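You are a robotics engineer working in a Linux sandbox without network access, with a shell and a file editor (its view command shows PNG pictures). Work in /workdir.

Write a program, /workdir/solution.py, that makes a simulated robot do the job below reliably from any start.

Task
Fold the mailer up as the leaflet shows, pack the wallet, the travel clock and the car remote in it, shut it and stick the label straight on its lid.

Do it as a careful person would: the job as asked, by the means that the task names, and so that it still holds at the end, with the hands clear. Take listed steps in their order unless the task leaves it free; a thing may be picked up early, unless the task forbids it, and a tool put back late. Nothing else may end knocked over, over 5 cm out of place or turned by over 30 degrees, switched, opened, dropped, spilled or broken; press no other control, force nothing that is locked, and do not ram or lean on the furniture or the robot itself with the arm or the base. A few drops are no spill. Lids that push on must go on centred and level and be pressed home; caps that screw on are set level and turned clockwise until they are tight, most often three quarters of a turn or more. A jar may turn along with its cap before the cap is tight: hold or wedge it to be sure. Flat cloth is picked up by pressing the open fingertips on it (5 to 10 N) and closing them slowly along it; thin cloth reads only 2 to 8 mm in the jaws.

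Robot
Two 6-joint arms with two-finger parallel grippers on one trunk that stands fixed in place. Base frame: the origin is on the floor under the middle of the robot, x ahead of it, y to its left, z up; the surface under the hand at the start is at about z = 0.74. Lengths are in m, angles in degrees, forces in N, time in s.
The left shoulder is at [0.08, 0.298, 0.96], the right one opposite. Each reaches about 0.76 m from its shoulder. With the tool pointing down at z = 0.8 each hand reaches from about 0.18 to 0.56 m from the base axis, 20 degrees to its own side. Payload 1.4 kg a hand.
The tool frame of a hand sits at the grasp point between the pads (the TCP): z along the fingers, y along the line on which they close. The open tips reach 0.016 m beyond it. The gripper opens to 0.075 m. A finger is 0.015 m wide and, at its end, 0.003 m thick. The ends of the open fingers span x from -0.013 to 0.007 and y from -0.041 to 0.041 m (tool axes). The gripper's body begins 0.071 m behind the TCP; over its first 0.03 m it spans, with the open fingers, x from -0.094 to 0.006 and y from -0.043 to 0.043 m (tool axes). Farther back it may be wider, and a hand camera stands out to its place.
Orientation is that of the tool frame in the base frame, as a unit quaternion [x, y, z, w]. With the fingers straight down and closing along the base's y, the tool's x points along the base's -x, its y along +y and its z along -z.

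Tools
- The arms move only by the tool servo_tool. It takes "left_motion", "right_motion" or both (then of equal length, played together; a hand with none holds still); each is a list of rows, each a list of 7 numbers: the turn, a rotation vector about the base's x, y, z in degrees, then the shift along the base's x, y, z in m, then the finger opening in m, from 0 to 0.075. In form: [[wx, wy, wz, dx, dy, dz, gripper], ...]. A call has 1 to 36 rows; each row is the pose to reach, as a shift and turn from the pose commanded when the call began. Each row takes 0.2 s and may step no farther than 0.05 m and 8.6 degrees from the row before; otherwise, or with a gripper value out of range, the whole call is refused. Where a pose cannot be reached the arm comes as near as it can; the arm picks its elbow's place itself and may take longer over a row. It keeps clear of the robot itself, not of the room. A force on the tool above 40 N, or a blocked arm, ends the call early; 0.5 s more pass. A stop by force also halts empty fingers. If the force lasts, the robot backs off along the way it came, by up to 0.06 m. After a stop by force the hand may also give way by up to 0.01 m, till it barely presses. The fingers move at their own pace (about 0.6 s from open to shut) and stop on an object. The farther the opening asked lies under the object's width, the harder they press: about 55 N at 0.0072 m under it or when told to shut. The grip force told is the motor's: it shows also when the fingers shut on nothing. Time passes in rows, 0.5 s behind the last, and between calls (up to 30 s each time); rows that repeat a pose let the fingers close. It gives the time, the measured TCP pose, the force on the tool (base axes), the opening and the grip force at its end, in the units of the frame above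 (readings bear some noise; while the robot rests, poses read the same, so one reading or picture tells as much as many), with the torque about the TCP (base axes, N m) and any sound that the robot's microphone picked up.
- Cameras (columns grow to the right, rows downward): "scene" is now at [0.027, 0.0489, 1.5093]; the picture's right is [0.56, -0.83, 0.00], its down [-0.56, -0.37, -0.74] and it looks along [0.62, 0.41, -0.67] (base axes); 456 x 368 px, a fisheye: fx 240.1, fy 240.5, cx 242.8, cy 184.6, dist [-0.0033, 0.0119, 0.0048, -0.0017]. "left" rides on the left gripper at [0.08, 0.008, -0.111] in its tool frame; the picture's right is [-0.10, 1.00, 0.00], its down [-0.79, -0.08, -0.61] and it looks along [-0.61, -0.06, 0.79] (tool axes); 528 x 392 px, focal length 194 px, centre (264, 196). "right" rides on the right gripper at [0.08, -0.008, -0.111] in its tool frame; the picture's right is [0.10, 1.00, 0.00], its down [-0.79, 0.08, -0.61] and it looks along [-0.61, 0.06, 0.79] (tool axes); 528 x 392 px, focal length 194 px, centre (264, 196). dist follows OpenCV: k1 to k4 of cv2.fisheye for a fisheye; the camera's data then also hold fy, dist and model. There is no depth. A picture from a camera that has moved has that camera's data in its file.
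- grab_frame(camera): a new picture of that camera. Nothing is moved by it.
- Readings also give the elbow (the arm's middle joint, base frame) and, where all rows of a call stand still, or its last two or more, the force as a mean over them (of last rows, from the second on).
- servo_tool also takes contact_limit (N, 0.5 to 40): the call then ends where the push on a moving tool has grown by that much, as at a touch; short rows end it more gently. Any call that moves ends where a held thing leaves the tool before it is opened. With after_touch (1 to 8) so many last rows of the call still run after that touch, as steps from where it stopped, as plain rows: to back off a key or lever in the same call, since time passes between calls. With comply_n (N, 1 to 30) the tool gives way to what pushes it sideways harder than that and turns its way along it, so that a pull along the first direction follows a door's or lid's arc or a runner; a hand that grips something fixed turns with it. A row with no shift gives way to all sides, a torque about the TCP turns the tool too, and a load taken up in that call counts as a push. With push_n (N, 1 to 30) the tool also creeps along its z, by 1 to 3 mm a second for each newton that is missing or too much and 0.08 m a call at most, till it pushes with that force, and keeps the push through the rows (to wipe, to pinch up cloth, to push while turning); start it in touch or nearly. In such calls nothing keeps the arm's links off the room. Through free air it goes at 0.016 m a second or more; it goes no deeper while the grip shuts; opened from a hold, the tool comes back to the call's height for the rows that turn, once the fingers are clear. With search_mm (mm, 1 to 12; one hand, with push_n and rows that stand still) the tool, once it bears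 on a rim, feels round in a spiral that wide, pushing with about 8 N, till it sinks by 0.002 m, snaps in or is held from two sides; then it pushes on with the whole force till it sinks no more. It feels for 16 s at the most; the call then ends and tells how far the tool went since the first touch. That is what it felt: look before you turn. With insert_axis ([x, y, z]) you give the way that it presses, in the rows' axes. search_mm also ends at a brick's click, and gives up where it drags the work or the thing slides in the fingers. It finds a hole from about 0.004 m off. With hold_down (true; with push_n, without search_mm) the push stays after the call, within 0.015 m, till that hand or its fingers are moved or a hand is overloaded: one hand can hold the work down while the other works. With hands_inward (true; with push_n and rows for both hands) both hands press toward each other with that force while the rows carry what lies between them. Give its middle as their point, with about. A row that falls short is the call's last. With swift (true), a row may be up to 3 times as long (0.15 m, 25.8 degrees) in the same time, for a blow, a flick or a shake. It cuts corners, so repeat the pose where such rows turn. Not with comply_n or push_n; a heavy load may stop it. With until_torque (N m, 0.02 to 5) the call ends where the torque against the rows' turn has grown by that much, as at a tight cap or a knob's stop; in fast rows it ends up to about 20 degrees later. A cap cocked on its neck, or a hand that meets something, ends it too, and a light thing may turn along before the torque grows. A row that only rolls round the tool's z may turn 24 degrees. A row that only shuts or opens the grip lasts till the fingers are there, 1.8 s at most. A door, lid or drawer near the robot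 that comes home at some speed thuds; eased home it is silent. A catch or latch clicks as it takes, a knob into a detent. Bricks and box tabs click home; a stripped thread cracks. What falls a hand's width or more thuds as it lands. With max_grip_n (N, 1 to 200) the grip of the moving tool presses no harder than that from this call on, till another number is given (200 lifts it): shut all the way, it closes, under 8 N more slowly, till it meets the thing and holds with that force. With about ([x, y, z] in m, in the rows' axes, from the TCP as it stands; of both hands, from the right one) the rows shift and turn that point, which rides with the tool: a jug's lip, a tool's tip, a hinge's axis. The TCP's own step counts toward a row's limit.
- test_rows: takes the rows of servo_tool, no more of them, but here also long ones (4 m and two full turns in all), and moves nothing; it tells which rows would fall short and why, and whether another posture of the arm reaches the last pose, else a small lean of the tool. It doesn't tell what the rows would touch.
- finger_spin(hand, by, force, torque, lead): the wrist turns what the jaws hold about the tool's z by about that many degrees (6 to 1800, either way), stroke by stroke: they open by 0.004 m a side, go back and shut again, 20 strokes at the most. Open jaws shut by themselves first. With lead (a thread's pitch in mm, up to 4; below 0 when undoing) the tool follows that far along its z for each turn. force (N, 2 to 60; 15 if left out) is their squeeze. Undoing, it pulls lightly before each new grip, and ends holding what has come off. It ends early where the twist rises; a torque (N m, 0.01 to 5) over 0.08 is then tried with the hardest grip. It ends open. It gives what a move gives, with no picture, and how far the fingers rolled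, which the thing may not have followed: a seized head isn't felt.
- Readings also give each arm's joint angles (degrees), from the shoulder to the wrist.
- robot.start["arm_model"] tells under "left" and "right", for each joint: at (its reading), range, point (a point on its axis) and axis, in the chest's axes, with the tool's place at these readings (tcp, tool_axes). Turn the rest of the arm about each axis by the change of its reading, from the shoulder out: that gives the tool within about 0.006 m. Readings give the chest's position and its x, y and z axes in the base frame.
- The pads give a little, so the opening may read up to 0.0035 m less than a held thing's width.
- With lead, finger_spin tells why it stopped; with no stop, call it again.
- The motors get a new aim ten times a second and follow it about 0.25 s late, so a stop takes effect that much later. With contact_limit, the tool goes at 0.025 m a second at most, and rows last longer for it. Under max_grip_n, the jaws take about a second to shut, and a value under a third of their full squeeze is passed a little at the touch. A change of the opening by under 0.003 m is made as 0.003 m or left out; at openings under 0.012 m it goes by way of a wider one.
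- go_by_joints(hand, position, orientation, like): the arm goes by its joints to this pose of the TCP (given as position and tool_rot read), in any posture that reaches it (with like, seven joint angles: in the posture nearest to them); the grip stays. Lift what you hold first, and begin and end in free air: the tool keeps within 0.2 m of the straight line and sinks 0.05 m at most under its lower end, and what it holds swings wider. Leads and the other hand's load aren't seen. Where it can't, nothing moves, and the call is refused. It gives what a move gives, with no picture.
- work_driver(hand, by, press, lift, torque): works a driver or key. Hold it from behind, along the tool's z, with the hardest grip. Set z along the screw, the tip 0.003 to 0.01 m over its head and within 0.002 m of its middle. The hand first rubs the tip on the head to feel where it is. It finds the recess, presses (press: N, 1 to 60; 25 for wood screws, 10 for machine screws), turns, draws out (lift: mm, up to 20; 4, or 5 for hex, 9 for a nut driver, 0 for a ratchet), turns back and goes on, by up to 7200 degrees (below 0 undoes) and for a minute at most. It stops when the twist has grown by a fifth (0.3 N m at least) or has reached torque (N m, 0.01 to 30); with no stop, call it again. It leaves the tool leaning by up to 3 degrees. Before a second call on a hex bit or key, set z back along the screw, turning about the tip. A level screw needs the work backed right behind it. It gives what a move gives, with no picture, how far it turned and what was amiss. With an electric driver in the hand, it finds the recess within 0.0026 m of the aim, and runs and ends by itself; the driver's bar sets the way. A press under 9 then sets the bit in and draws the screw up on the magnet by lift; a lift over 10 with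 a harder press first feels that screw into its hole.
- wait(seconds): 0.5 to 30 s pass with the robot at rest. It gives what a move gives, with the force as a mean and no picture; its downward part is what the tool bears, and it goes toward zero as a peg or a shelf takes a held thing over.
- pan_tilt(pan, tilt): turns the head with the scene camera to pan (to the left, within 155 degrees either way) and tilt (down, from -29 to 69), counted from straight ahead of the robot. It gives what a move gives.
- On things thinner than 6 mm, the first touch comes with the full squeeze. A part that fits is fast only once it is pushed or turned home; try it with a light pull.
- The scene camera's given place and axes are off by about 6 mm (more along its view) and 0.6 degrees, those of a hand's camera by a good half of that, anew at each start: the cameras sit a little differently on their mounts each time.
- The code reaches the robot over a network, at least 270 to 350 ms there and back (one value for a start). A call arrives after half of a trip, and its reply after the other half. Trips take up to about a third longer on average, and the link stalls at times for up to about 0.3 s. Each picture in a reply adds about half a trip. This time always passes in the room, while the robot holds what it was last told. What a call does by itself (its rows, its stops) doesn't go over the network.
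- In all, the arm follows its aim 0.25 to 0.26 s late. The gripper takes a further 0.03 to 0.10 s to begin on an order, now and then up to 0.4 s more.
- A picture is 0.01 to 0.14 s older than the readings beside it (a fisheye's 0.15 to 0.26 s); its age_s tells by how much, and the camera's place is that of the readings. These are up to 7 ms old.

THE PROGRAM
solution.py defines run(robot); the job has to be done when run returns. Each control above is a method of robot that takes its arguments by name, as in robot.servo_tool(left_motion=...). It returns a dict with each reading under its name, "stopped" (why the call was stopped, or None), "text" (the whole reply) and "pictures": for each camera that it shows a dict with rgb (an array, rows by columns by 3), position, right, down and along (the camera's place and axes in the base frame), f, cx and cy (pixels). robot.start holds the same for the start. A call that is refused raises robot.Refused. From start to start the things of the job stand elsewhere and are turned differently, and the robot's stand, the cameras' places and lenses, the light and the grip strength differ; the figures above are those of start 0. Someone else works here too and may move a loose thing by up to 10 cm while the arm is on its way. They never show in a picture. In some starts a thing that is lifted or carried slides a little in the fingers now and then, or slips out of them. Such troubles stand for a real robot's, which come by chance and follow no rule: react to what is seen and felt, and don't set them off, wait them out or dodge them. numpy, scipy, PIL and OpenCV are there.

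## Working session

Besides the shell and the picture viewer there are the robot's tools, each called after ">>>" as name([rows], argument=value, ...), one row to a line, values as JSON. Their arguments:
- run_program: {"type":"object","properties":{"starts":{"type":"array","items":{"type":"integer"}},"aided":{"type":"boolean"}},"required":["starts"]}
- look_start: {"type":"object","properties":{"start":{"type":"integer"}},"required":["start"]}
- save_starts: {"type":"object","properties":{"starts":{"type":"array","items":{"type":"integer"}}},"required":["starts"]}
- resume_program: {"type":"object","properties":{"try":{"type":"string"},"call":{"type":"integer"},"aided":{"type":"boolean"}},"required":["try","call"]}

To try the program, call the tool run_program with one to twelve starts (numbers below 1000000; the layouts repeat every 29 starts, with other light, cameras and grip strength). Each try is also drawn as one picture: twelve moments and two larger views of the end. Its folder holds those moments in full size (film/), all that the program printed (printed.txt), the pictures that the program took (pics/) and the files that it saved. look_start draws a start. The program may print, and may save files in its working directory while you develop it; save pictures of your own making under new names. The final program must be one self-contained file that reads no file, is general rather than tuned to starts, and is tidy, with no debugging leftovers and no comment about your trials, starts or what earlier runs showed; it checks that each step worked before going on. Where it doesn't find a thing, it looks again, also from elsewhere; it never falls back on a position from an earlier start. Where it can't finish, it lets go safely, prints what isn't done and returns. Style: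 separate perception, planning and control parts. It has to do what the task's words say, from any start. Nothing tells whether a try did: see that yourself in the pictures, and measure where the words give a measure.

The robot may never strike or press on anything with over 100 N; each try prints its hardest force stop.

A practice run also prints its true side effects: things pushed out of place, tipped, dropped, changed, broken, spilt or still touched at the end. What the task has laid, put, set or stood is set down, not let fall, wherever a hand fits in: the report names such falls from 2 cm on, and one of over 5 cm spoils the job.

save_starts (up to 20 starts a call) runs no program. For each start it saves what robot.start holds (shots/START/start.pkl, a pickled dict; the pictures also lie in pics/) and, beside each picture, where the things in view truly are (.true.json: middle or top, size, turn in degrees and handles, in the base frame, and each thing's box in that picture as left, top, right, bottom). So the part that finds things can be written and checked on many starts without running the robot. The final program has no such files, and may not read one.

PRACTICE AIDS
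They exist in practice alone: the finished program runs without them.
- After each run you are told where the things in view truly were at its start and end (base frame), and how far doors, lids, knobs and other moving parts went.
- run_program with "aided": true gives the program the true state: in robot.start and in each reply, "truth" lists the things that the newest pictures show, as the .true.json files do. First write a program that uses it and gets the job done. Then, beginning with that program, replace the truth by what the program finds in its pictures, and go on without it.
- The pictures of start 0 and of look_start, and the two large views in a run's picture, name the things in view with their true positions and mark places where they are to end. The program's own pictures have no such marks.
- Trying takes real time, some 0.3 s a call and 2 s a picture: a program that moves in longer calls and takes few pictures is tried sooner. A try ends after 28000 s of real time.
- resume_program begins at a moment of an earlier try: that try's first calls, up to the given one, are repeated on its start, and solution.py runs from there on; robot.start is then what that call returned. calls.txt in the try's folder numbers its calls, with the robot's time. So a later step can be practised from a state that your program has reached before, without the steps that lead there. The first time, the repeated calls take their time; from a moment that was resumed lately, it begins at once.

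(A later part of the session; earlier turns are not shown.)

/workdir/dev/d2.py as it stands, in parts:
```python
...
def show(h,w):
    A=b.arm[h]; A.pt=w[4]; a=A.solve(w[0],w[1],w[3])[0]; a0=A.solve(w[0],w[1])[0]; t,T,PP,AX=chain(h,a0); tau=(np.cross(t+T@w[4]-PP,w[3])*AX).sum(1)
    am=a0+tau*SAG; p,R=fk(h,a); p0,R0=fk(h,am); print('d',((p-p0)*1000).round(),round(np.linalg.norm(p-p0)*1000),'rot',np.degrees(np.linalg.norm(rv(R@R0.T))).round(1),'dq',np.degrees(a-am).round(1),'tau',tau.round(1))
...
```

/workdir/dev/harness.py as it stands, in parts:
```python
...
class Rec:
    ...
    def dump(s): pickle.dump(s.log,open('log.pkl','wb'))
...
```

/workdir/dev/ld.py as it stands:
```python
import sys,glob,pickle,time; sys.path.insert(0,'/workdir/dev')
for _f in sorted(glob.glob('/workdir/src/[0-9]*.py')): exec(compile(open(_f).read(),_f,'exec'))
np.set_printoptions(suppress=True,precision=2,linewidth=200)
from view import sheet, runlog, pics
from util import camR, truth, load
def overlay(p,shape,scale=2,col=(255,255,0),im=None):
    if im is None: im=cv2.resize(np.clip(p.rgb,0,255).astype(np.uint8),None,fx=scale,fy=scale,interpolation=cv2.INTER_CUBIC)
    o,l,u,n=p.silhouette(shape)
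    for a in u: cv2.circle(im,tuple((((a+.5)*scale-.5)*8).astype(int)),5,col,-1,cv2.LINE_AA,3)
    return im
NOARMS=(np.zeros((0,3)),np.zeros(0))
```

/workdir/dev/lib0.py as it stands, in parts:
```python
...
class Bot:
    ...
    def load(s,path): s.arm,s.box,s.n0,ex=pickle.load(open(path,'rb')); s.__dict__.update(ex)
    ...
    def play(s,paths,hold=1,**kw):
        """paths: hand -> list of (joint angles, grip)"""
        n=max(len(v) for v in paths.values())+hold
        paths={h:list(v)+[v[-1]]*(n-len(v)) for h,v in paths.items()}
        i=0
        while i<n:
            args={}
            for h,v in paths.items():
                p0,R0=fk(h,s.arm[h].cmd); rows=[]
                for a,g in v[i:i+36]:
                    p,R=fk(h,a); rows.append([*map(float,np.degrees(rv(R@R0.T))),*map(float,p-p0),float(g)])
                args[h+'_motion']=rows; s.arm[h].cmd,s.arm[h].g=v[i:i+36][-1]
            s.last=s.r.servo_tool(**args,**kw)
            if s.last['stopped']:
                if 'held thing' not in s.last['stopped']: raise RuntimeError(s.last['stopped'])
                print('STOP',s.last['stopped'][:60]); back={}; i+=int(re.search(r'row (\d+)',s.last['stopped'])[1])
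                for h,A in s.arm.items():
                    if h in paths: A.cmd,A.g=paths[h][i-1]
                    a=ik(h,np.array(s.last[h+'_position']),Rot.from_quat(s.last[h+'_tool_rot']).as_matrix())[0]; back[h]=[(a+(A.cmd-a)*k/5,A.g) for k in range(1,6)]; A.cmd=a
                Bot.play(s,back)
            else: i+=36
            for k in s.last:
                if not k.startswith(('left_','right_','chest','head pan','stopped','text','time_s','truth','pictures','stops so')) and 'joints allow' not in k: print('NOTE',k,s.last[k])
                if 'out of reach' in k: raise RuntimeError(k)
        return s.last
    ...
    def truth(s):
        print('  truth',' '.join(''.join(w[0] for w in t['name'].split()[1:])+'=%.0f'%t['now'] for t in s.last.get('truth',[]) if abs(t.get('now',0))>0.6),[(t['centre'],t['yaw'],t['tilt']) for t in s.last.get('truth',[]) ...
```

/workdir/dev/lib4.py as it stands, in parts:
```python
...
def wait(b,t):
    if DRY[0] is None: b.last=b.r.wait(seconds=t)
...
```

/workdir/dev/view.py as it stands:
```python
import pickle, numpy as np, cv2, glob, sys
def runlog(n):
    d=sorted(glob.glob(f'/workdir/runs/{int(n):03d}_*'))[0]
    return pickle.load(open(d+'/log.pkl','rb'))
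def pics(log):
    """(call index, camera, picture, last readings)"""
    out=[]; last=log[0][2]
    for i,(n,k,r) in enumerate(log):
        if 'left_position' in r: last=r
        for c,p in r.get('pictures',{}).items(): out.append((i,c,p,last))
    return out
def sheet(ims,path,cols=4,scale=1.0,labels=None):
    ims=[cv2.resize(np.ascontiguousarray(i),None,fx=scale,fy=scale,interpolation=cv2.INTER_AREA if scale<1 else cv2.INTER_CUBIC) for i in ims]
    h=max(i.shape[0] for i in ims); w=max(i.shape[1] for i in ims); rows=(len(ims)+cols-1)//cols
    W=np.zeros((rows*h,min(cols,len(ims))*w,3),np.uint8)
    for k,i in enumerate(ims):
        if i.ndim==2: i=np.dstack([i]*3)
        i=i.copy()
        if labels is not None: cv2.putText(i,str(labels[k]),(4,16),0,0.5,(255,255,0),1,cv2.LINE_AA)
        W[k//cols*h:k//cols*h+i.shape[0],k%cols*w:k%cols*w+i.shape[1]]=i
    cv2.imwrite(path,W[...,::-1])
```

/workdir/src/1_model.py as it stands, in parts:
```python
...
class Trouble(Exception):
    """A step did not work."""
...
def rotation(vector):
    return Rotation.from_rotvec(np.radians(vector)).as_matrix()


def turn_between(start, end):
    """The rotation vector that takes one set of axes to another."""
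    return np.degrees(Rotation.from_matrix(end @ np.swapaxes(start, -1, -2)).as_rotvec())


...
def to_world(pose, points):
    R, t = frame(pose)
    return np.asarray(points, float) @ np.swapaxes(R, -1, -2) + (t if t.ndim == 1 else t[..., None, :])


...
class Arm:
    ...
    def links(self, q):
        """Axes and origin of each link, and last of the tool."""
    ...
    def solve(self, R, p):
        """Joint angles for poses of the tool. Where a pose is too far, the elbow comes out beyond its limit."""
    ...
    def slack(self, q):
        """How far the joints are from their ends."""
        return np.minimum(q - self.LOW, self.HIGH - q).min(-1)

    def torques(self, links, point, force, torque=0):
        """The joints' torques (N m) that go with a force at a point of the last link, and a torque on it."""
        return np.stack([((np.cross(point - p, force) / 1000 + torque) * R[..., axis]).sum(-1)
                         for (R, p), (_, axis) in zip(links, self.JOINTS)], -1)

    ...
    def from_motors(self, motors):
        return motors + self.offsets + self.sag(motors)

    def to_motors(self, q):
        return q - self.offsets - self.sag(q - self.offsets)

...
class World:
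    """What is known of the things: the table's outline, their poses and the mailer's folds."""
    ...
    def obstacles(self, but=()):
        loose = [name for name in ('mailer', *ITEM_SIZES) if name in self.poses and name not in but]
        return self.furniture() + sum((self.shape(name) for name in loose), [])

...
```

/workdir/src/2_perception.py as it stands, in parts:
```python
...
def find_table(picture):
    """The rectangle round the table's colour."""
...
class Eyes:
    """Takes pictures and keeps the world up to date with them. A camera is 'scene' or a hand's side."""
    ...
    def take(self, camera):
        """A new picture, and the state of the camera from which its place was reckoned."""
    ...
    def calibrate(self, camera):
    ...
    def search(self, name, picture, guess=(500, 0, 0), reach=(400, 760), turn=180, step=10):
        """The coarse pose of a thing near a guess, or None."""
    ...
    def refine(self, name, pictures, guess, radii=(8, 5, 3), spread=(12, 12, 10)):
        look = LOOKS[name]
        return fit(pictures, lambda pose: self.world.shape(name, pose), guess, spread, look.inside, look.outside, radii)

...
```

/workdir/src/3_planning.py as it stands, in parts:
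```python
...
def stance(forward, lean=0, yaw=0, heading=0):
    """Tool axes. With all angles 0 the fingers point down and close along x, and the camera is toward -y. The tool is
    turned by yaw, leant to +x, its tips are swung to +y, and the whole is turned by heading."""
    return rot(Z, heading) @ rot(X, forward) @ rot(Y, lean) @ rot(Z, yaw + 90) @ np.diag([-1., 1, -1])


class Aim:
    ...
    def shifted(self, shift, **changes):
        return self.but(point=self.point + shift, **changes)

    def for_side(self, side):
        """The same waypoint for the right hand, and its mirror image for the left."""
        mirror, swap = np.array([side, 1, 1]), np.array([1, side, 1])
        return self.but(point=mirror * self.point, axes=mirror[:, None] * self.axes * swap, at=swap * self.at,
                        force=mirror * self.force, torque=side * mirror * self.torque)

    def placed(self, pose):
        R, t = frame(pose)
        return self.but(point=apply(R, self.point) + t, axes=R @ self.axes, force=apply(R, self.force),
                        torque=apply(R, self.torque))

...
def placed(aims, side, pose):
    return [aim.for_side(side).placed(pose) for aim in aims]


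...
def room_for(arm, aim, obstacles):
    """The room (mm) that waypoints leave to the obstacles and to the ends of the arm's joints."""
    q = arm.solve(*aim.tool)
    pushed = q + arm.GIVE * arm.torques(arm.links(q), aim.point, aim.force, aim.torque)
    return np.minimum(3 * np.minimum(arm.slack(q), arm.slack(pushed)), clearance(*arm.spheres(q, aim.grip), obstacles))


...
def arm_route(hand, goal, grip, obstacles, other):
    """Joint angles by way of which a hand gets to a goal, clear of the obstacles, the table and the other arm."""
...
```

```bash
cd /workdir; cat dev/kin.py | head -30; python - <<'E'
import sys; sys.path.insert(0,'dev')
from view import *
import glob
L=runlog(5)
seen=set()
for n,k,r in L:
    if n not in seen:
        seen.add(n); print(n,{a:(b if a not in('pictures','truth','text','arm_model') else (list(b) if a=='pictures' else len(b))) for a,b in r.items()}); print()
msgs=set()
for d in sorted(glob.glob('runs/*/log.pkl')):
    try: L=pickle.load(open(d,'rb'))
    except Exception as e: continue
    for n,k,r in L:
        if r.get('stopped'): msgs.add('STOP '+r['stopped'])
        for a,b in r.items():
            if not a.startswith(('left_','right_','chest','head pan','stopped','text','time_s','truth','pictures','arm_model')): msgs.add(a[:150]+' => '+str(b)[:150])
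import re
for m in sorted({re.sub(r'[-\d.]+','#',m) for m in msgs}): print(m)
E
```

```text
import numpy as np
from scipy.spatial.transform import Rotation as Rot
SIDE={'left':1,'right':-1}
def rx(a): c,s=np.cos(a),np.sin(a); return np.array([[1,0,0],[0,c,-s],[0,s,c]])
def ry(a): c,s=np.cos(a),np.sin(a); return np.array([[c,0,s],[0,1,0],[-s,0,c]])
def rz(a): c,s=np.cos(a),np.sin(a); return np.array([[c,-s,0],[s,c,0],[0,0,1]])
D=np.radians
UP=0.264; FORE=np.array([-0.06,0,0.245]); WR=0.074; TOOL=np.array([0.0443,0,0.1662])
LO=D([-148,-88,2,-88,-88,-118]); HI=D([148,118,175,88,88,118])
def joints(hand,q):
    s=SIDE[hand]; return D([-s*q[0],q[1],q[3],q[4],-s*(q[5]-90),-s*q[6]])
def chain(hand,a):
    R=rz(a[0]); p0=np.array([0.06,0.3*SIDE[hand],0.96]); P=[p0]; A=[R[:,2]]
    p=p0+R@[0.02,0,0]; P.append(p); A.append(R[:,1]); R=R@ry(a[1])
    p=p+R@[0,0,UP]; P.append(p); A.append(R[:,1]); R=R@ry(a[2])
    p=p+R@FORE; P.append(p); A.append(R[:,1]); R=R@ry(a[3])
    p=p+R@[0,0,WR]; P.append(p); A.append(R[:,0]); R=R@rx(a[4])
    P.append(p); A.append(R[:,2]); R=R@rz(a[5])
    return p+R@TOOL,R,np.array(P),np.array(A)
def fk(hand,a): return chain(hand,a)[:2]
def ik(hand,p,R):
    w=np.asarray(p)-R@TOOL-[0.06,0.3*SIDE[hand],0.96]
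    a0=np.arctan2(w[1],w[0]); M=rz(-a0)@R
    a4=-np.arcsin(np.clip(M[1,2],-1,1)); th=np.arctan2(M[0,2],M[2,2])%(2*np.pi); a5=np.arctan2(M[1,0],M[1,1])
    u=np.hypot(w[0],w[1])-0.02-WR*np.sin(th); v=w[2]-WR*np.cos(th)
    L=np.linalg.norm(FORE); d=np.hypot(u,v); c=(d*d-UP*UP-L*L)/(2*UP*L)
    e=np.arccos(np.clip(c,-1,1)); a1=np.arctan2(u,v)-np.arctan2(L*np.sin(e),UP+L*np.cos(e)); a2=e+np.arctan2(0.06,0.245)
    a=np.array([a0,a1,a2,th-a1-a2,a4,a5])
    margin=min(np.min(a-LO),np.min(HI-a),(UP+L-d)*10)
    return a,margin
start {'stopped': None, 'text': 740, 'time_s': 0.0, 'left_position': [0.3637, 0.2244, 0.9554], 'left_tool_rot': [0.0, 1.0, -0.003, -0.002], 'left_contact_force': [-0.2, 0.3, 0.2], 'left_ft_torque': [0.0, 0.0, 0.01], 'left_width': 0.075, 'left_gripper_force': 0.0, 'left_joint angles': [12.1, 18.8, 0.0, 88.3, 73.1, 89.7, 12.2], 'left_elbow': [0.163, 0.278, 1.21], 'right_position': [0.2761, -0.4418, 0.9545], 'right_tool_rot': [0.0, 1.0, -0.004, -0.004], 'right_contact_force': [-0.2, -0.1, -0.6], 'right_ft_torque': [-0.03, 0.02, 0.02], 'right_width': 0.075, 'right_gripper_force': 0.1, 'right_joint angles': [-28.3, 5.7, 0.0, 104.6, 69.9, 90.6, -28.3], 'right_elbow': [0.101, -0.3219, 1.2229], 'chest position': [-0.0001, 0.0002, 0.96], 'chest axes': [[1.0, 0.0, 0.0], [0.0, 1.0, 0.0], [0.0, 0.0, 1.0]], 'head pan, tilt': [-4.3, 58.5], 'truth': 16, 'pictures': ['scene', 'right', 'left'], 'arm_model': 2}

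go_by_joints {'stopped': None, 'text': 754, 'time_s': 1.4, 'left_position': [0.2509, 0.4507, 0.9995], 'left_tool_rot': [-0.258, 0.966, 0.002, 0.0], 'left_contact_force': [-3.0, -1.4, -2.8], 'left_ft_torque': [-0.02, -0.05, -0.06], 'left_width': 0.075, 'left_gripper_force': 0.1, 'left_joint angles': [-36.9, 3.3, 0.0, 96.8, 79.9, 90.2, -7.0], 'left_elbow': [0.0879, 0.3211, 1.2241], 'right_position': [0.276, -0.442, 0.9545], 'right_tool_rot': [0.0, 1.0, -0.004, -0.004], 'right_contact_force': [-0.8, 1.2, 0.3], 'right_ft_torque': [-0.01, 0.0, 0.03], 'right_width': 0.075, 'right_gripper_force': 0.1, 'right_joint angles': [-28.3, 5.7, 0.0, 104.6, 69.9, 90.6, -28.3], 'right_elbow': [0.101, -0.3219, 1.2229], 'chest position': [-0.0001, 0.0002, 0.96], 'chest axes': [[1.0, 0.0001, 0.0], [-0.0001, 1.0, 0.0], [0.0, 0.0, 1.0]], 'head pan, tilt': [-4.3, 58.5], 'truth': 16, 'pictures': []}

pan_tilt {'stopped': None, 'text': 742, 'time_s': 4.0, 'left_position': [0.2508, 0.4507, 0.9995], 'left_tool_rot': [-0.259, 0.966, 0.001, 0.0], 'left_contact_force': [0.5, 0.4, 0.0], 'left_ft_torque': [0.01, -0.02, -0.01], 'left_width': 0.075, 'left_gripper_force': 0.0, 'left_joint angles': [-37.0, 3.3, 0.0, 96.8, 79.9, 90.1, -7.0], 'left_elbow': [0.0879, 0.3211, 1.2241], 'right_position': [0.25, -0.45, 0.9993], 'right_tool_rot': [0.256, 0.967, 0.0, -0.001], 'right_contact_force': [0.0, 0.4, 0.2], 'right_ft_torque': [-0.02, -0.01, -0.02], 'right_width': 0.075, 'right_gripper_force': 0.2, 'right_joint angles': [-37.0, 3.1, 0.0, 97.0, 79.9, 90.0, -7.2], 'right_elbow': [0.0869, -0.3209, 1.2241], 'chest position': [-0.0001, 0.0002, 0.96], 'chest axes': [[1.0, 0.0, 0.0], [0.0, 1.0, 0.0], [0.0, 0.0, 1.0]], 'head pan, tilt': [0.1, 61.9], 'truth': 16, 'pictures': []}

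servo_tool {'stopped': None, 'text': 878, 'time_s': 7.2, 'left_position': [0.3308, 0.15, 0.9753], 'left_tool_rot': [0.0, 1.0, -0.004, 0.004], 'left_contact_force': [-0.1, -0.6, 0.1], 'left_mean force': [-2.91, 1.08, -1.21], 'left_ft_torque': [0.05, 0.03, 0.05], 'left_width': 0.075, 'left_gripper_force': 0.0, 'left_joint angles': [25.4, 16.3, 0.0, 86.9, 76.2, 89.8, 25.4], 'left_elbow': [0.145, 0.2601, 1.213], 'right_position': [0.25, -0.4501, 0.9994], 'right_tool_rot': [0.256, 0.967, 0.0, -0.001], 'right_contact_force': [-0.2, -0.2, -0.4], 'right_mean force': [0.29, 0.23, -0.56], 'right_ft_torque': [-0.01, -0.03, 0.0], 'right_width': 0.075, 'right_gripper_force': 0.0, 'right_joint angles': [-37.0, 3.1, 0.0, 97.0, 79.9, 90.0, -7.2], 'right_elbow': [0.0869, -0.3209, 1.2241], "left joints allow a turn about the tool's z of": [150.0, -90.0], 'chest position': [-0.0001, 0.0002, 0.96], 'chest axes': [[1.0, 0.0, 0.0], [0.0, 1.0, 0.0], [0.0, 0.0, 1.0]], 'head pan, tilt': [0.1, 61.9], 'truth': 16, 'pictures': []}

grab_frame {'stopped': None, 'text': 5, 'taken': '', 'truth': 16, 'pictures': ['left']}

STOP stopped in row # (left hand): the arm was blocked (hand on something outside); the commanded pose is now the measured one
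STOP stopped in row # (left hand): the arm was blocked; the commanded pose is now the measured one
STOP stopped in row # (left hand): the force on the tool passed its limit at # N (the readings are from after the stop); the commanded pose is now the measured one
STOP stopped in row # (left hand): the held thing left the tool; the commanded pose is now the measured one
STOP stopped in row # (right hand): the force on the tool passed its limit at # N (the readings are from after the stop); the commanded pose is now the measured one
STOP stopped in row # (right hand): the held thing left the tool; the commanded pose is now the measured one
heard => click
left hand out of reach, approached as far as the arm can => row # (row #: joint # at its end (# is at the shoulder); short by # m and # degrees)
left joints allow a turn about the tool's z of => [#, #]
right hand out of reach, approached as far as the arm can => row # (row #: the arm would meet the other arm; short by # m and # degrees)
right hand out of reach, approached as far as the arm can => row # (row #: the arm would meet the robot's body; short by # m and # degrees)
right hand would fall short => row # (row #: joint # at its end (# is at the shoulder); short by # m and # degrees; another posture of the arm reaches the last pose)
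right hand would fall short => row #, #, #, #, #, #, #, #, # (row #: the arm would meet the other arm; short by # m and # degrees; no clear posture reaches the last 
right hand would fall short => row #, #, #, #, #, #, #, #, #, #, # (row #: the arm would meet the robot's body; short by # m and # degrees; no clear posture reache
right hand would fall short => row #, #, #, #, #, #, #, #, #, #, #, #, #, #, # (row #: the arm would meet the robot's body; short by # m and # degrees; no clea
right hand would fall short => row #, #, #, #, #, #, #, #, #, #, #, #, #, #, #, # (row #: the arm would meet the other arm; short by # m and # degrees; no cle
right hand would fall short => row #, #, #, #, #, #, #, #, #, #, #, #, #, #, #, #, # (row #: the arm would meet the robot's body; short by # m and # degrees;
right hand would fall short => row #, #, #, #, #, #, #, #, #, #, #, #, #, #, #, #, #, #, #, # (row #: the arm would meet the other arm; short by # m and #
right hand would fall short => row #, #, #, #, #, #, #, #, #, #, #, #, #, #, #, #, #, #, #, # (row #: the arm would meet the robot's body; short by # m and 
right hand would fall short => row #, #, #, #, #, #, #, #, #, #, #, #, #, #, #, #, #, #, #, #, #, # (row #: the arm would meet the other arm; short by # m
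right hand would fall short => row #, #, #, #, #, #, #, #, #, #, #, #, #, #, #, #, #, #, #, #, #, # (row #: the arm would meet the robot's body; short by #
right hand would fall short => row #, #, #, #, #, #, #, #, #, #, #, #, #, #, #, #, #, #, #, #, #, #, #, #, #, #, #, #, #, #, #, #, #, #, #, # (row #: join
right joints allow a turn about the tool's z of => [#, #]
stops so far => #
stops so far => #, the hardest at # N
taken => 
the left forearm leant on something, up to # N => 
the right forearm leant on something, up to # N => 
```

```bash
cd /workdir; cat > src/4_control.py <<'E'


# ======================================================================================================================
# Control
# ======================================================================================================================

NOTHING = np.zeros((0, 4))


class Hand:
    """One arm: its readings, its last waypoint and what its motors were last told.

    The joints are springs with friction. The motors are told to go beyond a waypoint by what the wanted force bends the
    arm, and to lead in the way that each joint last turned.
    """

    LAG = np.array([0.15, 0.28, 0.24, 0.17, 0.22, 0.2])

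    def __init__(self, side):
        self.side, self.name = side, NAME[side]
        self.arm = self.nominal = Arm(side)
        self.load = NOTHING

    def read(self, reply):
        self.pose = (Rotation.from_quat(reply[f'{self.name}_tool_rot']).as_matrix(),
                     1000 * np.array(reply[f'{self.name}_position']) - TABLE_TOP)
        joints = np.delete(reply[f'{self.name}_joint angles'], 2) - [0, 0, 0, 0, 90, 0]
        self.motors = (joints * [self.side, 1, 1, 1, self.side, self.side] + self.nominal.solve(*self.pose)) / 2
        self.width = 1000 * reply[f'{self.name}_width']

    def rest(self, grip):
        """Takes the measured pose as the commanded one."""
        self.sent, self.lead, self.grip = self.nominal.solve(*self.pose), np.zeros(6), grip
        self.settle(self.arm.from_motors(self.sent))

    def settle(self, q):
        R, p = self.arm.tool(q)
        self.q, self.aim = q, Aim(p, R, self.grip, depth=16)

    def bent_motors(self):
        """The motors' angles, less what the links give under the load that the motors' springs show."""
        return self.motors - Arm.SAG * (self.sent - self.LAG * self.lead - self.motors) / (Arm.GIVE - Arm.SAG)

    def tool(self):
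        return self.arm.tool(self.arm.from_motors(self.bent_motors()))

    def miss(self):
        """The way from where the tool's point is to where it should be."""
        R, p = self.tool()
        return self.aim.point - p - R @ self.aim.at

    def spheres(self):
        return self.arm.spheres(self.q, max(self.grip, self.width), self.load)

    def steps(self, q, grip, torques=0):
        """Rows of motor angles and opening that go through joint angles."""
        if self.arm.slack(q + Arm.GIVE * torques).min() < 0:
            raise Trouble(f'the {self.name} hand cannot reach that far')
        rows = []
        for joints, motors in zip(q, self.arm.to_motors(q) + Arm.GIVE * torques):
            self.lead, self.q = np.clip(self.lead + (joints - self.q) / 0.08, -1, 1), joints
            rows.append([*(motors + self.LAG * self.lead), grip])
        self.grip = grip
        return rows

    def rows_for(self, aim):
        (R0, p0), (R, p) = self.aim.tool, aim.tool
        effort = np.r_[aim.force - self.aim.force, 10 * (aim.torque - self.aim.torque)]
        need = max(np.linalg.norm(p - p0) / aim.pace, np.linalg.norm(turn_between(R0, R)) / 6, np.linalg.norm(effort) / 2.5)
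        return max(1, int(np.ceil(need - 1e-6)))

    def straight_to(self, aim, count, dwell):
        share = np.minimum(np.arange(1, count + dwell + 1) / count, 1)[:, None]
        R0, p0 = self.aim.tool
        R = rotation(share * turn_between(R0, aim.axes)) @ R0
        point, force, torque = (a + share * (b - a) for a, b in ((p0 + R0 @ aim.at, aim.point), (self.aim.force, aim.force),
                                                                 (self.aim.torque, aim.torque)))
        q = self.arm.solve(R, point - R @ aim.at)
        rows = self.steps(q, aim.grip, self.arm.torques(self.arm.links(q), point, force, torque))
        self.aim = aim
        return rows

    def by_joints(self, route, grip, pace):
        rows = []
        for a, b in zip(route, route[1:]):
            R, p = self.arm.tool(np.linspace(a, b, 11))
            need = max(np.linalg.norm(np.diff(p, axis=0), axis=1).max() / pace,
                       np.linalg.norm(turn_between(R[:-1], R[1:]), axis=1).max() / 7.5)
            count = int(np.ceil(10 * need + 0.5))
            share = np.minimum(np.arange(1, count + 2) / (count - 0.5), 1)[:, None]
            rows += self.steps(a + share * (b - a), grip)
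        self.settle(route[-1])
        return rows


class Rig:
    """Both arms and the cameras."""

    def __init__(self, robot, world):
        self.robot, self.world = robot, world
        self.hands = {side: Hand(side) for side in SIDES}
        self.clicks = 0
        self.read(robot.start)
        for hand in self.hands.values():
            hand.rest(hand.width)
            self.anchor(hand)

    def read(self, reply):
        self.clicks += str(reply.get('heard', '')).count('click')
        for hand in self.hands.values():
            hand.read(reply)

    def grab(self, camera):
        name = NAME.get(camera, camera)
        return self.robot.grab_frame(camera=name)['pictures'][name]

    def turn_head(self, pan, tilt):
        self.read(self.robot.pan_tilt(pan=pan, tilt=tilt))
        self.read(self.robot.wait(seconds=0.5))

    def anchor(self, hand):
        """Makes sure of the commanded pose, from which all rows count. The hand is in free air."""
        R, p = hand.nominal.tool(hand.sent)
        self.read(self.robot.go_by_joints(hand=hand.name, position=((p + TABLE_TOP) / 1000).tolist(),
                                          orientation=Rotation.from_matrix(R).as_quat().tolist()))
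        hand.adrift = False

    def play(self, rows, **options):
        """Sends each hand's rows of motor angles and opening. The shorter list waits at its end."""
        count = max(map(len, rows.values()))
        tracks = {side: np.array([[*self.hands[side].sent, r[0][6]], *r] + [r[-1]] * (count - len(r))) for side, r in rows.items()}
        splits = np.ones(count)
        for side, track in tracks.items():
            R, p = self.hands[side].nominal.tool(track[:, :6])
            splits = np.max([splits, np.linalg.norm(np.diff(p, axis=0), axis=1) / 45,
                             np.linalg.norm(turn_between(R[:-1], R[1:]), axis=1) / 8.2], axis=0)
        times = np.concatenate([n + np.arange(1, k + 1) / k for n, k in enumerate(np.ceil(splits).astype(int))])
        tracks = {side: np.stack([np.interp(times, np.arange(count + 1), column) for column in track.T], 1)
                  for side, track in tracks.items()}
        while count := min(36, *map(len, tracks.values())):
            done = self.send({side: track[:count] for side, track in tracks.items()}, options)
            tracks = {side: track[done:] for side, track in tracks.items()}

    def send(self, tracks, options):
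        """One call. Gives the number of rows done: after a slip from the jaws the rest is still to do."""
        motions = {}
        for side, track in tracks.items():
            hand = self.hands[side]
            (R0, p0), (R, p) = hand.nominal.tool(hand.sent), hand.nominal.tool(track[:, :6])
            motions[f'{hand.name}_motion'] = np.hstack([turn_between(R0, R), (p - p0) / 1000, track[:, 6:].clip(0, 75) / 1000]).tolist()
            hand.sent = track[-1, :6]
        reply = self.robot.servo_tool(**motions, **options)
        self.read(reply)
        stop = reply['stopped'] or next((key for key in reply if 'out of reach' in key), None)
        if not stop:
            return len(track)
        if 'held thing' not in stop or any(len(self.hands[side].load) for side in tracks):
            for hand in self.hands.values():
                hand.rest(hand.grip if hand.width > hand.grip else hand.width)
                hand.adrift = True
            raise Trouble(stop)
        done, back = int(re.search(r'row (\d+)', stop)[1]), {}
        for side, hand in self.hands.items():
            goal = tracks[side][done - 1] if side in tracks else [*hand.sent, hand.grip]
            hand.sent = hand.nominal.solve(*hand.pose)
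            back[side] = list(np.linspace([*hand.sent, goal[6]], goal, 6)[1:])
        self.play(back)
        return done

    def move(self, plans, **options):
        """Takes hands straight through their waypoints; in step if they have equally many."""
        plans = {side: aims for side, aims in plans.items() if aims}
        groups = [list(plans)] if len(set(map(len, plans.values()))) == 1 else [[side] for side in plans]
        rows = {side: [] for side in plans}
        try:
            for group in groups:
                for aims in zip(*(plans[side] for side in group)):
                    count = max(self.hands[side].rows_for(aim) for side, aim in zip(group, aims))
                    for side, aim in zip(group, aims):
                        rows[side] += self.hands[side].straight_to(aim, count, max(a.dwell for a in aims))
        except Trouble:
            for hand in self.hands.values():
                hand.settle(hand.arm.from_motors(hand.motors))
            raise
        self.play(rows, **options)

    def travel(self, side, aim, but=(), pace=35):
        """Takes a hand through free air to a waypoint."""
        hand, goal = self.hands[side], self.hands[side].arm.solve(*aim.tool)
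        if hand.arm.slack(goal) < 0:
            raise Trouble(f'the {hand.name} hand cannot reach that far')
        route = arm_route(hand, goal, max(aim.grip, hand.width), self.world.obstacles(but), self.hands[-side])
        rows = hand.by_joints(route, aim.grip, pace)
        self.play({side: rows + rows[-1:] * aim.dwell})
        if hand.adrift:
            self.anchor(hand)

    def trim(self, side, directions, tolerance=2, limit=12):
        """Corrects the force of the last waypoint till the tool's point is there, as seen along some directions."""
        hand = self.hands[side]
        for _ in range(3):
            miss = directions @ hand.miss()
            if np.linalg.norm(miss) < tolerance:
                break
            levers = hand.arm.torques(hand.arm.links(hand.q), hand.aim.point, directions)
            give = 1000 * (levers * np.radians(Arm.GIVE)) @ levers.T
            force = hand.aim.force + 0.8 * np.linalg.solve(give, miss) @ directions
            self.move({side: [hand.aim.but(force=force * min(1, limit / np.linalg.norm(force)), dwell=2)]})

    def withdraw(self, side):
        """Eases off, lets go and draws the fingers back, wherever they are."""
        hand = self.hands[side]
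        R, p = hand.tool()
        here = Aim(p, R, hand.grip, depth=16, dwell=1)
        opened = here.but(grip=min(75, hand.width + 14), dwell=3)
        ways = [opened.shifted(way, dwell=0) for way in (-70 * R[:, 2], (0, 0, 70), -30 * R[:, 2])]
        hand.load = NOTHING
        hand.settle(hand.arm.solve(R, p))
        self.move({side: [here, opened] + [way for way in ways if hand.arm.slack(hand.arm.solve(*way.tool)) > 1][:1]})
E
cat > dev/wrap.py <<'E'
"""dev harness: logs calls, keeps pictures and truth on disk, checkpoints"""
import pickle, os, time, traceback, gzip
import numpy as np
class Rec:
    def __init__(s,robot):
        s.r=robot; s.start=robot.start; s.Refused=robot.Refused; s.n=0; s.f=open('log.bin','wb'); s.truth={}; s.time=0; s.notes=[]; s.put('start',{},robot.start)
    def put(s,n,k,r):
        s.time=r.get('time_s',s.time)
        for t in r.get('truth',[]): s.truth[t['name']]=dict(t,at=s.n)
        for a in r:
            if 'leant' in a or 'out of reach' in a or a=='heard': print('   NOTE',s.n,a,r[a])
        if r.get('stopped'): print('   STOP',s.n,r['stopped'][:110])
        pickle.dump((s.n,n,k,{a:b for a,b in r.items() if a not in('text','arm_model')}),s.f); s.f.flush()
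    def mark(s,tag,data): pickle.dump((s.n,'mark',tag,data),s.f); s.f.flush()
    def __getattr__(s,n):
        if n.startswith('__'): raise AttributeError(n)
        f=getattr(s.r,n)
        def g(**k):
            r=f(**k); s.n+=1; s.put(n,k,r); return r
        return g
def read(path):
    out=[]
    with open(path,'rb') as f:
        while True:
            try: out.append(pickle.load(f))
            except (EOFError,pickle.UnpicklingError): return out
E
cat > solution.py <<'E'
import sys; sys.path.insert(0,'/workdir/dev')
from ld import *
import wrap as W
def run(robot):
    r=W.Rec(robot); w=World(); rig=Rig(r,w); eyes=Eyes(rig,w)
    for side in SIDES:
        rig.travel(side,Aim((200,-500*side,265),stance(0,0,-40*side,-90),75))
    rig.turn_head(0,60)
    p,_=eyes.take('scene'); w.table=find_table(p)
    pose=eyes.search('mailer',p); f=eyes.refine('mailer',[p],pose); print(f.values,f.count,f.share,eyes.score)
    w.poses['mailer']=f.values; eyes.calibration.placings.append(f.values); print(eyes.calibrate('scene'))
    for side in SIDES:
        for fw,ln,yaw,z in [(0,0,0,210),(0,35,30,160),(18,18,-45,210),(40,0,0,220),(15,-26,90,160),(14,14,120,180),(-22,35,70,210),(-10,0,45,140)]:
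            a=Aim((0,0,0),stance(fw,ln,yaw),75,depth=16,dwell=2).for_side(side).placed((0,0,-90)); R=a.axes
            mid=to_world(w.poses['mailer'],[0,50,0]); v=R@[-0.2,0,0.98]; a=a.but(point=mid+v*z/v[2]-R@[50,0,0]); a.point[2]=z
            if room_for(rig.hands[side].arm,a,w.obstacles())<9: print('skip',side,fw,ln,yaw); continue
            rig.travel(side,a); t=time.process_time(); ok=eyes.calibrate(side); print(side,fw,ln,yaw,ok,round(eyes.misfit,2),round(time.process_time()-t,1))
        rig.travel(side,Aim((200,-500*side,265),stance(0,0,-40*side,-90),75,dwell=2))
        eyes.calibrate('scene')
    r.mark('cal',(eyes.calibration.errors,eyes.calibration.placings))
    print(eyes.calibration.errors.round(1),w.poses['mailer'],r.truth.get('mailer'),r.time)
E
python -c "
import sys; sys.path.insert(0,'dev')
from ld import *"
```

```text
(no output)
```

>>> run_program(starts=[0,2,6,7,8,11,17,18,20,23,24,25], aided=true)

```text
start 0: the program ran to its end; ended at 79 s after 32 calls; force stops 0; side effects: none; picture: runs/096_start0/film.png
truly, at the start (base frame, m): mailer middle [0.415, 0.146, 0.741], turned 22.0 degrees; wallet middle [0.37, 0.535, 0.748], turned -57.0 degrees; mailer inside top [0.414, 0.15, 0.743], turned 22.0 degrees; travel clock middle [0.541, 0.518, 0.748], turned -55.0 degrees; car remote middle [0.407, -0.11, 0.748], turned 50.0 degrees; label middle [0.441, -0.235, 0.815], turned -90.0 degrees; mailer left lid wing middle [0.249, 0.259, 0.741], turned to 0.0 degrees (shut 90.0, open 0.0); mailer lid middle [0.353, 0.302, 0.741], turned to -0.0 degrees (shut 90.0, open 0.0); mailer left back ear middle [0.276, 0.18, 0.741], turned to 0.0 degrees (shut 90.0, open 0.0); mailer tuck flap middle [0.324, 0.375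, 0.741], turned to -0.0 degrees (shut 90.0, open 0.0); mailer back wall middle [0.384, 0.225, 0.741], turned to -0.0 degrees (shut 90.0, open 0.0); mailer left outer wall middle [0.291, 0.096, 0.741], turned to -0.0 degrees (shut 90.0, open 0.0); mailer right lid wing middle [0.459, 0.342, 0.741], turned to 0.0 degrees (shut 90.0, open 0.0); mailer left wall top middle [0.254, 0.082, 0.741], turned to -0.0 degrees (shut 90.0, open 0.0); label feeder middle [0.489, -0.235, 0.777], turned -90.0 degrees; mailer right back ear middle [0.493, 0.266, 0.741], turned to 0.0 degrees (shut 90.0, open 0.0)
truly, at the end (base frame, m): mailer middle [0.415, 0.146, 0.741], turned 22.0 degrees; wallet middle [0.37, 0.535, 0.748], turned -57.0 degrees; mailer inside top [0.414, 0.15, 0.743], turned 22.0 degrees; travel clock middle [0.541, 0.518, 0.748], turned -55.0 degrees; car remote middle [0.407, -0.11, 0.748], turned 50.0 degrees; label middle [0.441, -0.235, 0.815], turned -90.0 degrees; mailer tuck flap middle [0.324, 0.375, 0.741], turned to -0.0 degrees (shut 90.0, open 0.0); mailer left lid wing middle [0.249, 0.259, 0.741], turned to 0.0 degrees (shut 90.0, open 0.0); mailer lid middle [0.353, 0.302, 0.741], turned to -0.0 degrees (shut 90.0, open 0.0); mailer right lid wing middle [0.459, 0.342, 0.741], turned to 0.0 degrees (shut 90.0, open 0.0); mailer left back ear middle [0.276, 0.18, 0.741], turned to 0.0 degrees (shut 90.0, open 0.0); mailer back wall middle [0.384, 0.225, 0.741], turned to -0.0 degrees (shut 90.0, open 0.0)
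truly, parts that move: mailer left lid wing turns from 90 (shut) to 0 (open) degrees: 0 at the start, 0 to 0 on the way, 0 at the end; mailer lid turns from 90 (shut) to 0 (open) degrees: -0 at the start, -0 to -0 on the way, -0 at the end; mailer left back ear turns from 90 (shut) to 0 (open) degrees: 0 at the start, 0 to 0 on the way, 0 at the end; mailer tuck flap turns from 90 (shut) to 0 (open) degrees: -0 at the start, -0 to -0 on the way, -0 at the end; mailer back wall turns from 90 (shut) to 0 (open) degrees: -0 at the start, -0 to -0 on the way, -0 at the end; mailer left outer wall turns from 90 (shut) to 0 (open) degrees: -0 at the start, -0 to -0 on the way, -0 at the end; mailer right lid wing turns from 90 (shut) to 0 (open) degrees: 0 at the start, 0 to 0 on the way, 0 at the end; mailer left wall top turns from 90 (shut) to 0 (open) degrees: -0 at the start, -0 to -0 on the way, -0 at the end
[410.14 150.64  21.75] 295 0.9546925566343042 0.58347833
True
skip 1 0 0 0
1 0 35 30 True 2.14 0.3
1 18 18 -45 True 0.69 0.4
skip 1 40 0 0
skip 1 15 -26 90
1 14 14 120 True 1.14 0.4
skip 1 -22 35 70
skip 1 -10 0 45
-1 0 0 0 True 0.54 0.5
-1 0 35 30 True 0.51 0.8
-1 18 18 -45 True 0.66 0.8
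-1 40 0 0 True 0.76 0.7
-1 15 -26 90 True 0.76 0.6
-1 14 14 120 True 0.8 0.8
skip -1 -22 35 70
-1 -10 0 45 True 0.9 0.5
[ -0.   -0.1   0.7   1.5   1.1  -0.6  -0.1   0.1   0.    3.8  -0.8  -1.8  -0.   -0.4  -0.    4.2   1.8   3.    0.   -0.1   0.    1.4   0.7  -0.8  -0.    0.1   0.    3.4  -1.2  -0.6   0.   -0.9   0.
   1.8   1.5  -3.9   0.5   0.2   0.1   5.    7.  -14.7] [410.46 145.67  21.64] {'name': 'mailer', 'centre': [0.415, 0.146, 0.741], 'size': [0.196, 0.098, 0.003], 'yaw': 22.0, 'tilt': 0, 'foot_top_z': [0.74, 0.743], 'at': 32} 78.7

start 2: the program ran to its end; ended at 60 s after 24 calls; force stops 0; side effects: none; picture: runs/096_start2/film.png
truly, at the start (base frame, m): mailer middle [0.375, -0.074, 0.741], turned -39.0 degrees; wallet middle [0.307, 0.388, 0.748], turned -1.0 degrees; mailer inside top [0.378, -0.071, 0.743], turned -39.0 degrees; travel clock middle [0.523, 0.28, 0.748], turned 6.0 degrees; car remote middle [0.256, -0.52, 0.748], turned 117.0 degrees; label middle [0.463, -0.438, 0.815], turned -96.0 degrees; mailer front wall middle [0.322, -0.139, 0.741], turned to 0.0 degrees (shut 90.0, open 0.0); mailer right front ear middle [0.412, -0.212, 0.741], turned to -0.0 degrees (shut 90.0, open 0.0); mailer right outer wall middle [0.479, -0.159, 0.741], turned to -0.0 degrees (shut 90.0, open 0.0); mailer left front ear middle [0.233, -0.064, 0.741], turned to -0.0 degrees (shut 90.0, open 0.0); mailer right wall top middle [0.509, -0.184, 0.741], turned to -0.0 degrees (shut 90.0, open 0.0); mailer right inner wall middle [0.538, -0.208, 0.741], turned to -0.0 degrees (shut 90.0, open 0.0); mailer left outer wall middle [0.272, 0.011, 0.741], turned to -0.0 degrees (shut 90.0, open 0.0); mailer right back ear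 middle [0.518, -0.084, 0.741], turned to 0.0 degrees (shut 90.0, open 0.0); mailer back wall middle [0.429, -0.008, 0.741], turned to -0.0 degrees (shut 90.0, open 0.0); label feeder middle [0.51, -0.442, 0.777], turned -96.0 degrees
truly, at the end (base frame, m): mailer middle [0.375, -0.074, 0.741], turned -39.0 degrees; wallet middle [0.307, 0.388, 0.748], turned -1.0 degrees; mailer inside top [0.378, -0.071, 0.743], turned -39.0 degrees; travel clock middle [0.523, 0.28, 0.748], turned 6.0 degrees; car remote middle [0.256, -0.52, 0.748], turned 117.0 degrees; label middle [0.463, -0.438, 0.815], turned -96.0 degrees; label feeder middle [0.51, -0.442, 0.777], turned -96.0 degrees
truly, parts that move: mailer front wall turns from 90 (shut) to 0 (open) degrees: 0 at the start, 0 to 0 on the way, 0 at the end; mailer right front ear turns from 90 (shut) to 0 (open) degrees: -0 at the start, -0 to -0 on the way, -0 at the end; mailer right outer wall turns from 90 (shut) to 0 (open) degrees: -0 at the start, -0 to -0 on the way, -0 at the end; mailer left front ear turns from 90 (shut) to 0 (open) degrees: -0 at the start, -0 to -0 on the way, -0 at the end; mailer right wall top turns from 90 (shut) to 0 (open) degrees: -0 at the start, -0 to -0 on the way, -0 at the end; mailer right inner wall turns from 90 (shut) to 0 (open) degrees: -0 at the start, -0 to -0 on the way, -0 at the end; mailer left outer wall turns from 90 (shut) to 0 (open) degrees: -0 at the start, -0 to -0 on the way, -0 at the end; mailer right back ear turns from 90 (shut) to 0 (open) degrees: 0 at the start, 0 to 0 on the way, 0 at the end
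[376.94 -73.39 -39.65] 285 0.9437086092715232 0.5728789
True
skip 1 0 0 0
1 0 35 30 True 2.16 0.3
1 18 18 -45 True 0.7 0.4
skip 1 40 0 0
skip 1 15 -26 90
1 14 14 120 True 0.32 0.6
skip 1 -22 35 70
skip 1 -10 0 45
skip -1 0 0 0
-1 0 35 30 True 2.25 0.5
-1 18 18 -45 True 0.54 0.6
skip -1 40 0 0
skip -1 15 -26 90
-1 14 14 120 True 0.3 0.8
skip -1 -22 35 70
skip -1 -10 0 45
[ -0.2  -0.1  -0.6  -0.7   0.2   0.3  -0.2   0.2   0.   -1.8  -0.5   2.6   0.1  -0.6  -0.1  -0.   -2.8  -1.2   0.1  -0.3  -0.3  -1.    0.5  -1.6   0.2   0.   -0.   -2.7  -0.3  -1.1   0.1  -0.9   0.
   0.7  -0.2  -1.1   0.2   0.5  -0.5  -4.5  -1.4 -11. ] [380.82 -77.51 -39.36] {'name': 'mailer', 'centre': [0.375, -0.074, 0.741], 'size': [0.196, 0.098, 0.003], 'yaw': -39.0, 'tilt': 0, 'foot_top_z': [0.74, 0.743], 'at': 24} 59.7

start 6: the program ran to its end; ended at 80 s after 32 calls; force stops 0; side effects: none; picture: runs/096_start6/film.png
truly, at the start (base frame, m): mailer middle [0.422, 0.165, 0.741], turned 79.0 degrees; wallet middle [0.366, 0.442, 0.748], turned -65.0 degrees; mailer inside top [0.418, 0.166, 0.743], turned 79.0 degrees; travel clock middle [0.527, 0.546, 0.748], turned 0.0 degrees; car remote middle [0.346, -0.231, 0.748], turned -124.0 degrees; label middle [0.58, -0.202, 0.815], turned -108.0 degrees; mailer right back ear middle [0.364, 0.296, 0.741], turned to 0.0 degrees (shut 90.0, open 0.0); mailer right outer wall middle [0.448, 0.296, 0.741], turned to -0.0 degrees (shut 90.0, open 0.0); mailer right wall top middle [0.456, 0.334, 0.741], turned to -0.0 degrees (shut 90.0, open 0.0); mailer left back ear middle [0.318, 0.067, 0.741], turned to 0.0 degrees (shut 90.0, open 0.0); mailer right lid wing middle [0.281, 0.308, 0.741], turned to 0.0 degrees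 (shut 90.0, open 0.0); mailer left inner wall middle [0.38, -0.042, 0.741], turned to -0.0 degrees (shut 90.0, open 0.0); mailer left wall top middle [0.388, -0.005, 0.741], turned to -0.0 degrees (shut 90.0, open 0.0); mailer left lid wing middle [0.237, 0.087, 0.741], turned to 0.0 degrees (shut 90.0, open 0.0); mailer right inner wall middle [0.463, 0.372, 0.741], turned to -0.0 degrees (shut 90.0, open 0.0); mailer left outer wall middle [0.395, 0.034, 0.741], turned to -0.0 degrees (shut 90.0, open 0.0)
truly, at the end (base frame, m): mailer middle [0.422, 0.165, 0.741], turned 79.0 degrees; wallet middle [0.366, 0.442, 0.748], turned -65.0 degrees; mailer inside top [0.418, 0.166, 0.743], turned 79.0 degrees; travel clock middle [0.527, 0.546, 0.748], turned 0.0 degrees; car remote middle [0.346, -0.231, 0.748], turned -124.0 degrees; label middle [0.58, -0.202, 0.815], turned -108.0 degrees; mailer right lid wing middle [0.281, 0.308, 0.741], turned to 0.0 degrees (shut 90.0, open 0.0); mailer right back ear middle [0.364, 0.296, 0.741], turned to 0.0 degrees (shut 90.0, open 0.0); mailer tuck flap middle [0.18, 0.214, 0.741], turned to -0.0 degrees (shut 90.0, open 0.0); mailer right inner wall middle [0.463, 0.372, 0.741], turned to -0.0 degrees (shut 90.0, open 0.0); mailer right wall top middle [0.456, 0.334, 0.741], turned to -0.0 degrees (shut 90.0, open 0.0); mailer lid middle [0.258, 0.198, 0.741], turned to -0.0 degrees (shut 90.0, open 0.0); mailer right outer wall middle [0.448, 0.296, 0.741], turned to -0.0 degrees (shut 90.0, open 0.0); mailer back wall middle [0.339, 0.182, 0.741], turned to -0.0 degrees (shut 90.0, open 0.0)
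truly, parts that move: mailer right back ear turns from 90 (shut) to 0 (open) degrees: 0 at the start, 0 to 0 on the way, 0 at the end; mailer right outer wall turns from 90 (shut) to 0 (open) degrees: -0 at the start, -0 to -0 on the way, -0 at the end; mailer right wall top turns from 90 (shut) to 0 (open) degrees: -0 at the start, -0 to -0 on the way, -0 at the end; mailer left back ear turns from 90 (shut) to 0 (open) degrees: 0 at the start, 0 to 0 on the way, 0 at the end; mailer right lid wing turns from 90 (shut) to 0 (open) degrees: 0 at the start, 0 to 0 on the way, 0 at the end; mailer left inner wall turns from 90 (shut) to 0 (open) degrees: -0 at the start, -0 to -0 on the way, -0 at the end; mailer left wall top turns from 90 (shut) to 0 (open) degrees: -0 at the start, -0 to -0 on the way, -0 at the end; mailer left lid wing turns from 90 (shut) to 0 (open) degrees: 0 at the start, 0 to 0 on the way, 0 at the end
[426.46 169.23  78.95] 222 0.7985611510791367 0.43866754
True
skip 1 0 0 0
1 0 35 30 True 8.31 0.3
1 18 18 -45 True 7.55 0.3
skip 1 40 0 0
skip 1 15 -26 90
1 14 14 120 True 3.81 0.3
skip 1 -22 35 70
skip 1 -10 0 45
-1 0 0 0 True 0.84 0.6
-1 0 35 30 True 0.38 0.9
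-1 18 18 -45 True 0.37 0.7
-1 40 0 0 True 0.35 0.7
-1 15 -26 90 True 0.42 0.8
-1 14 14 120 False 0.42 0.1
skip -1 -22 35 70
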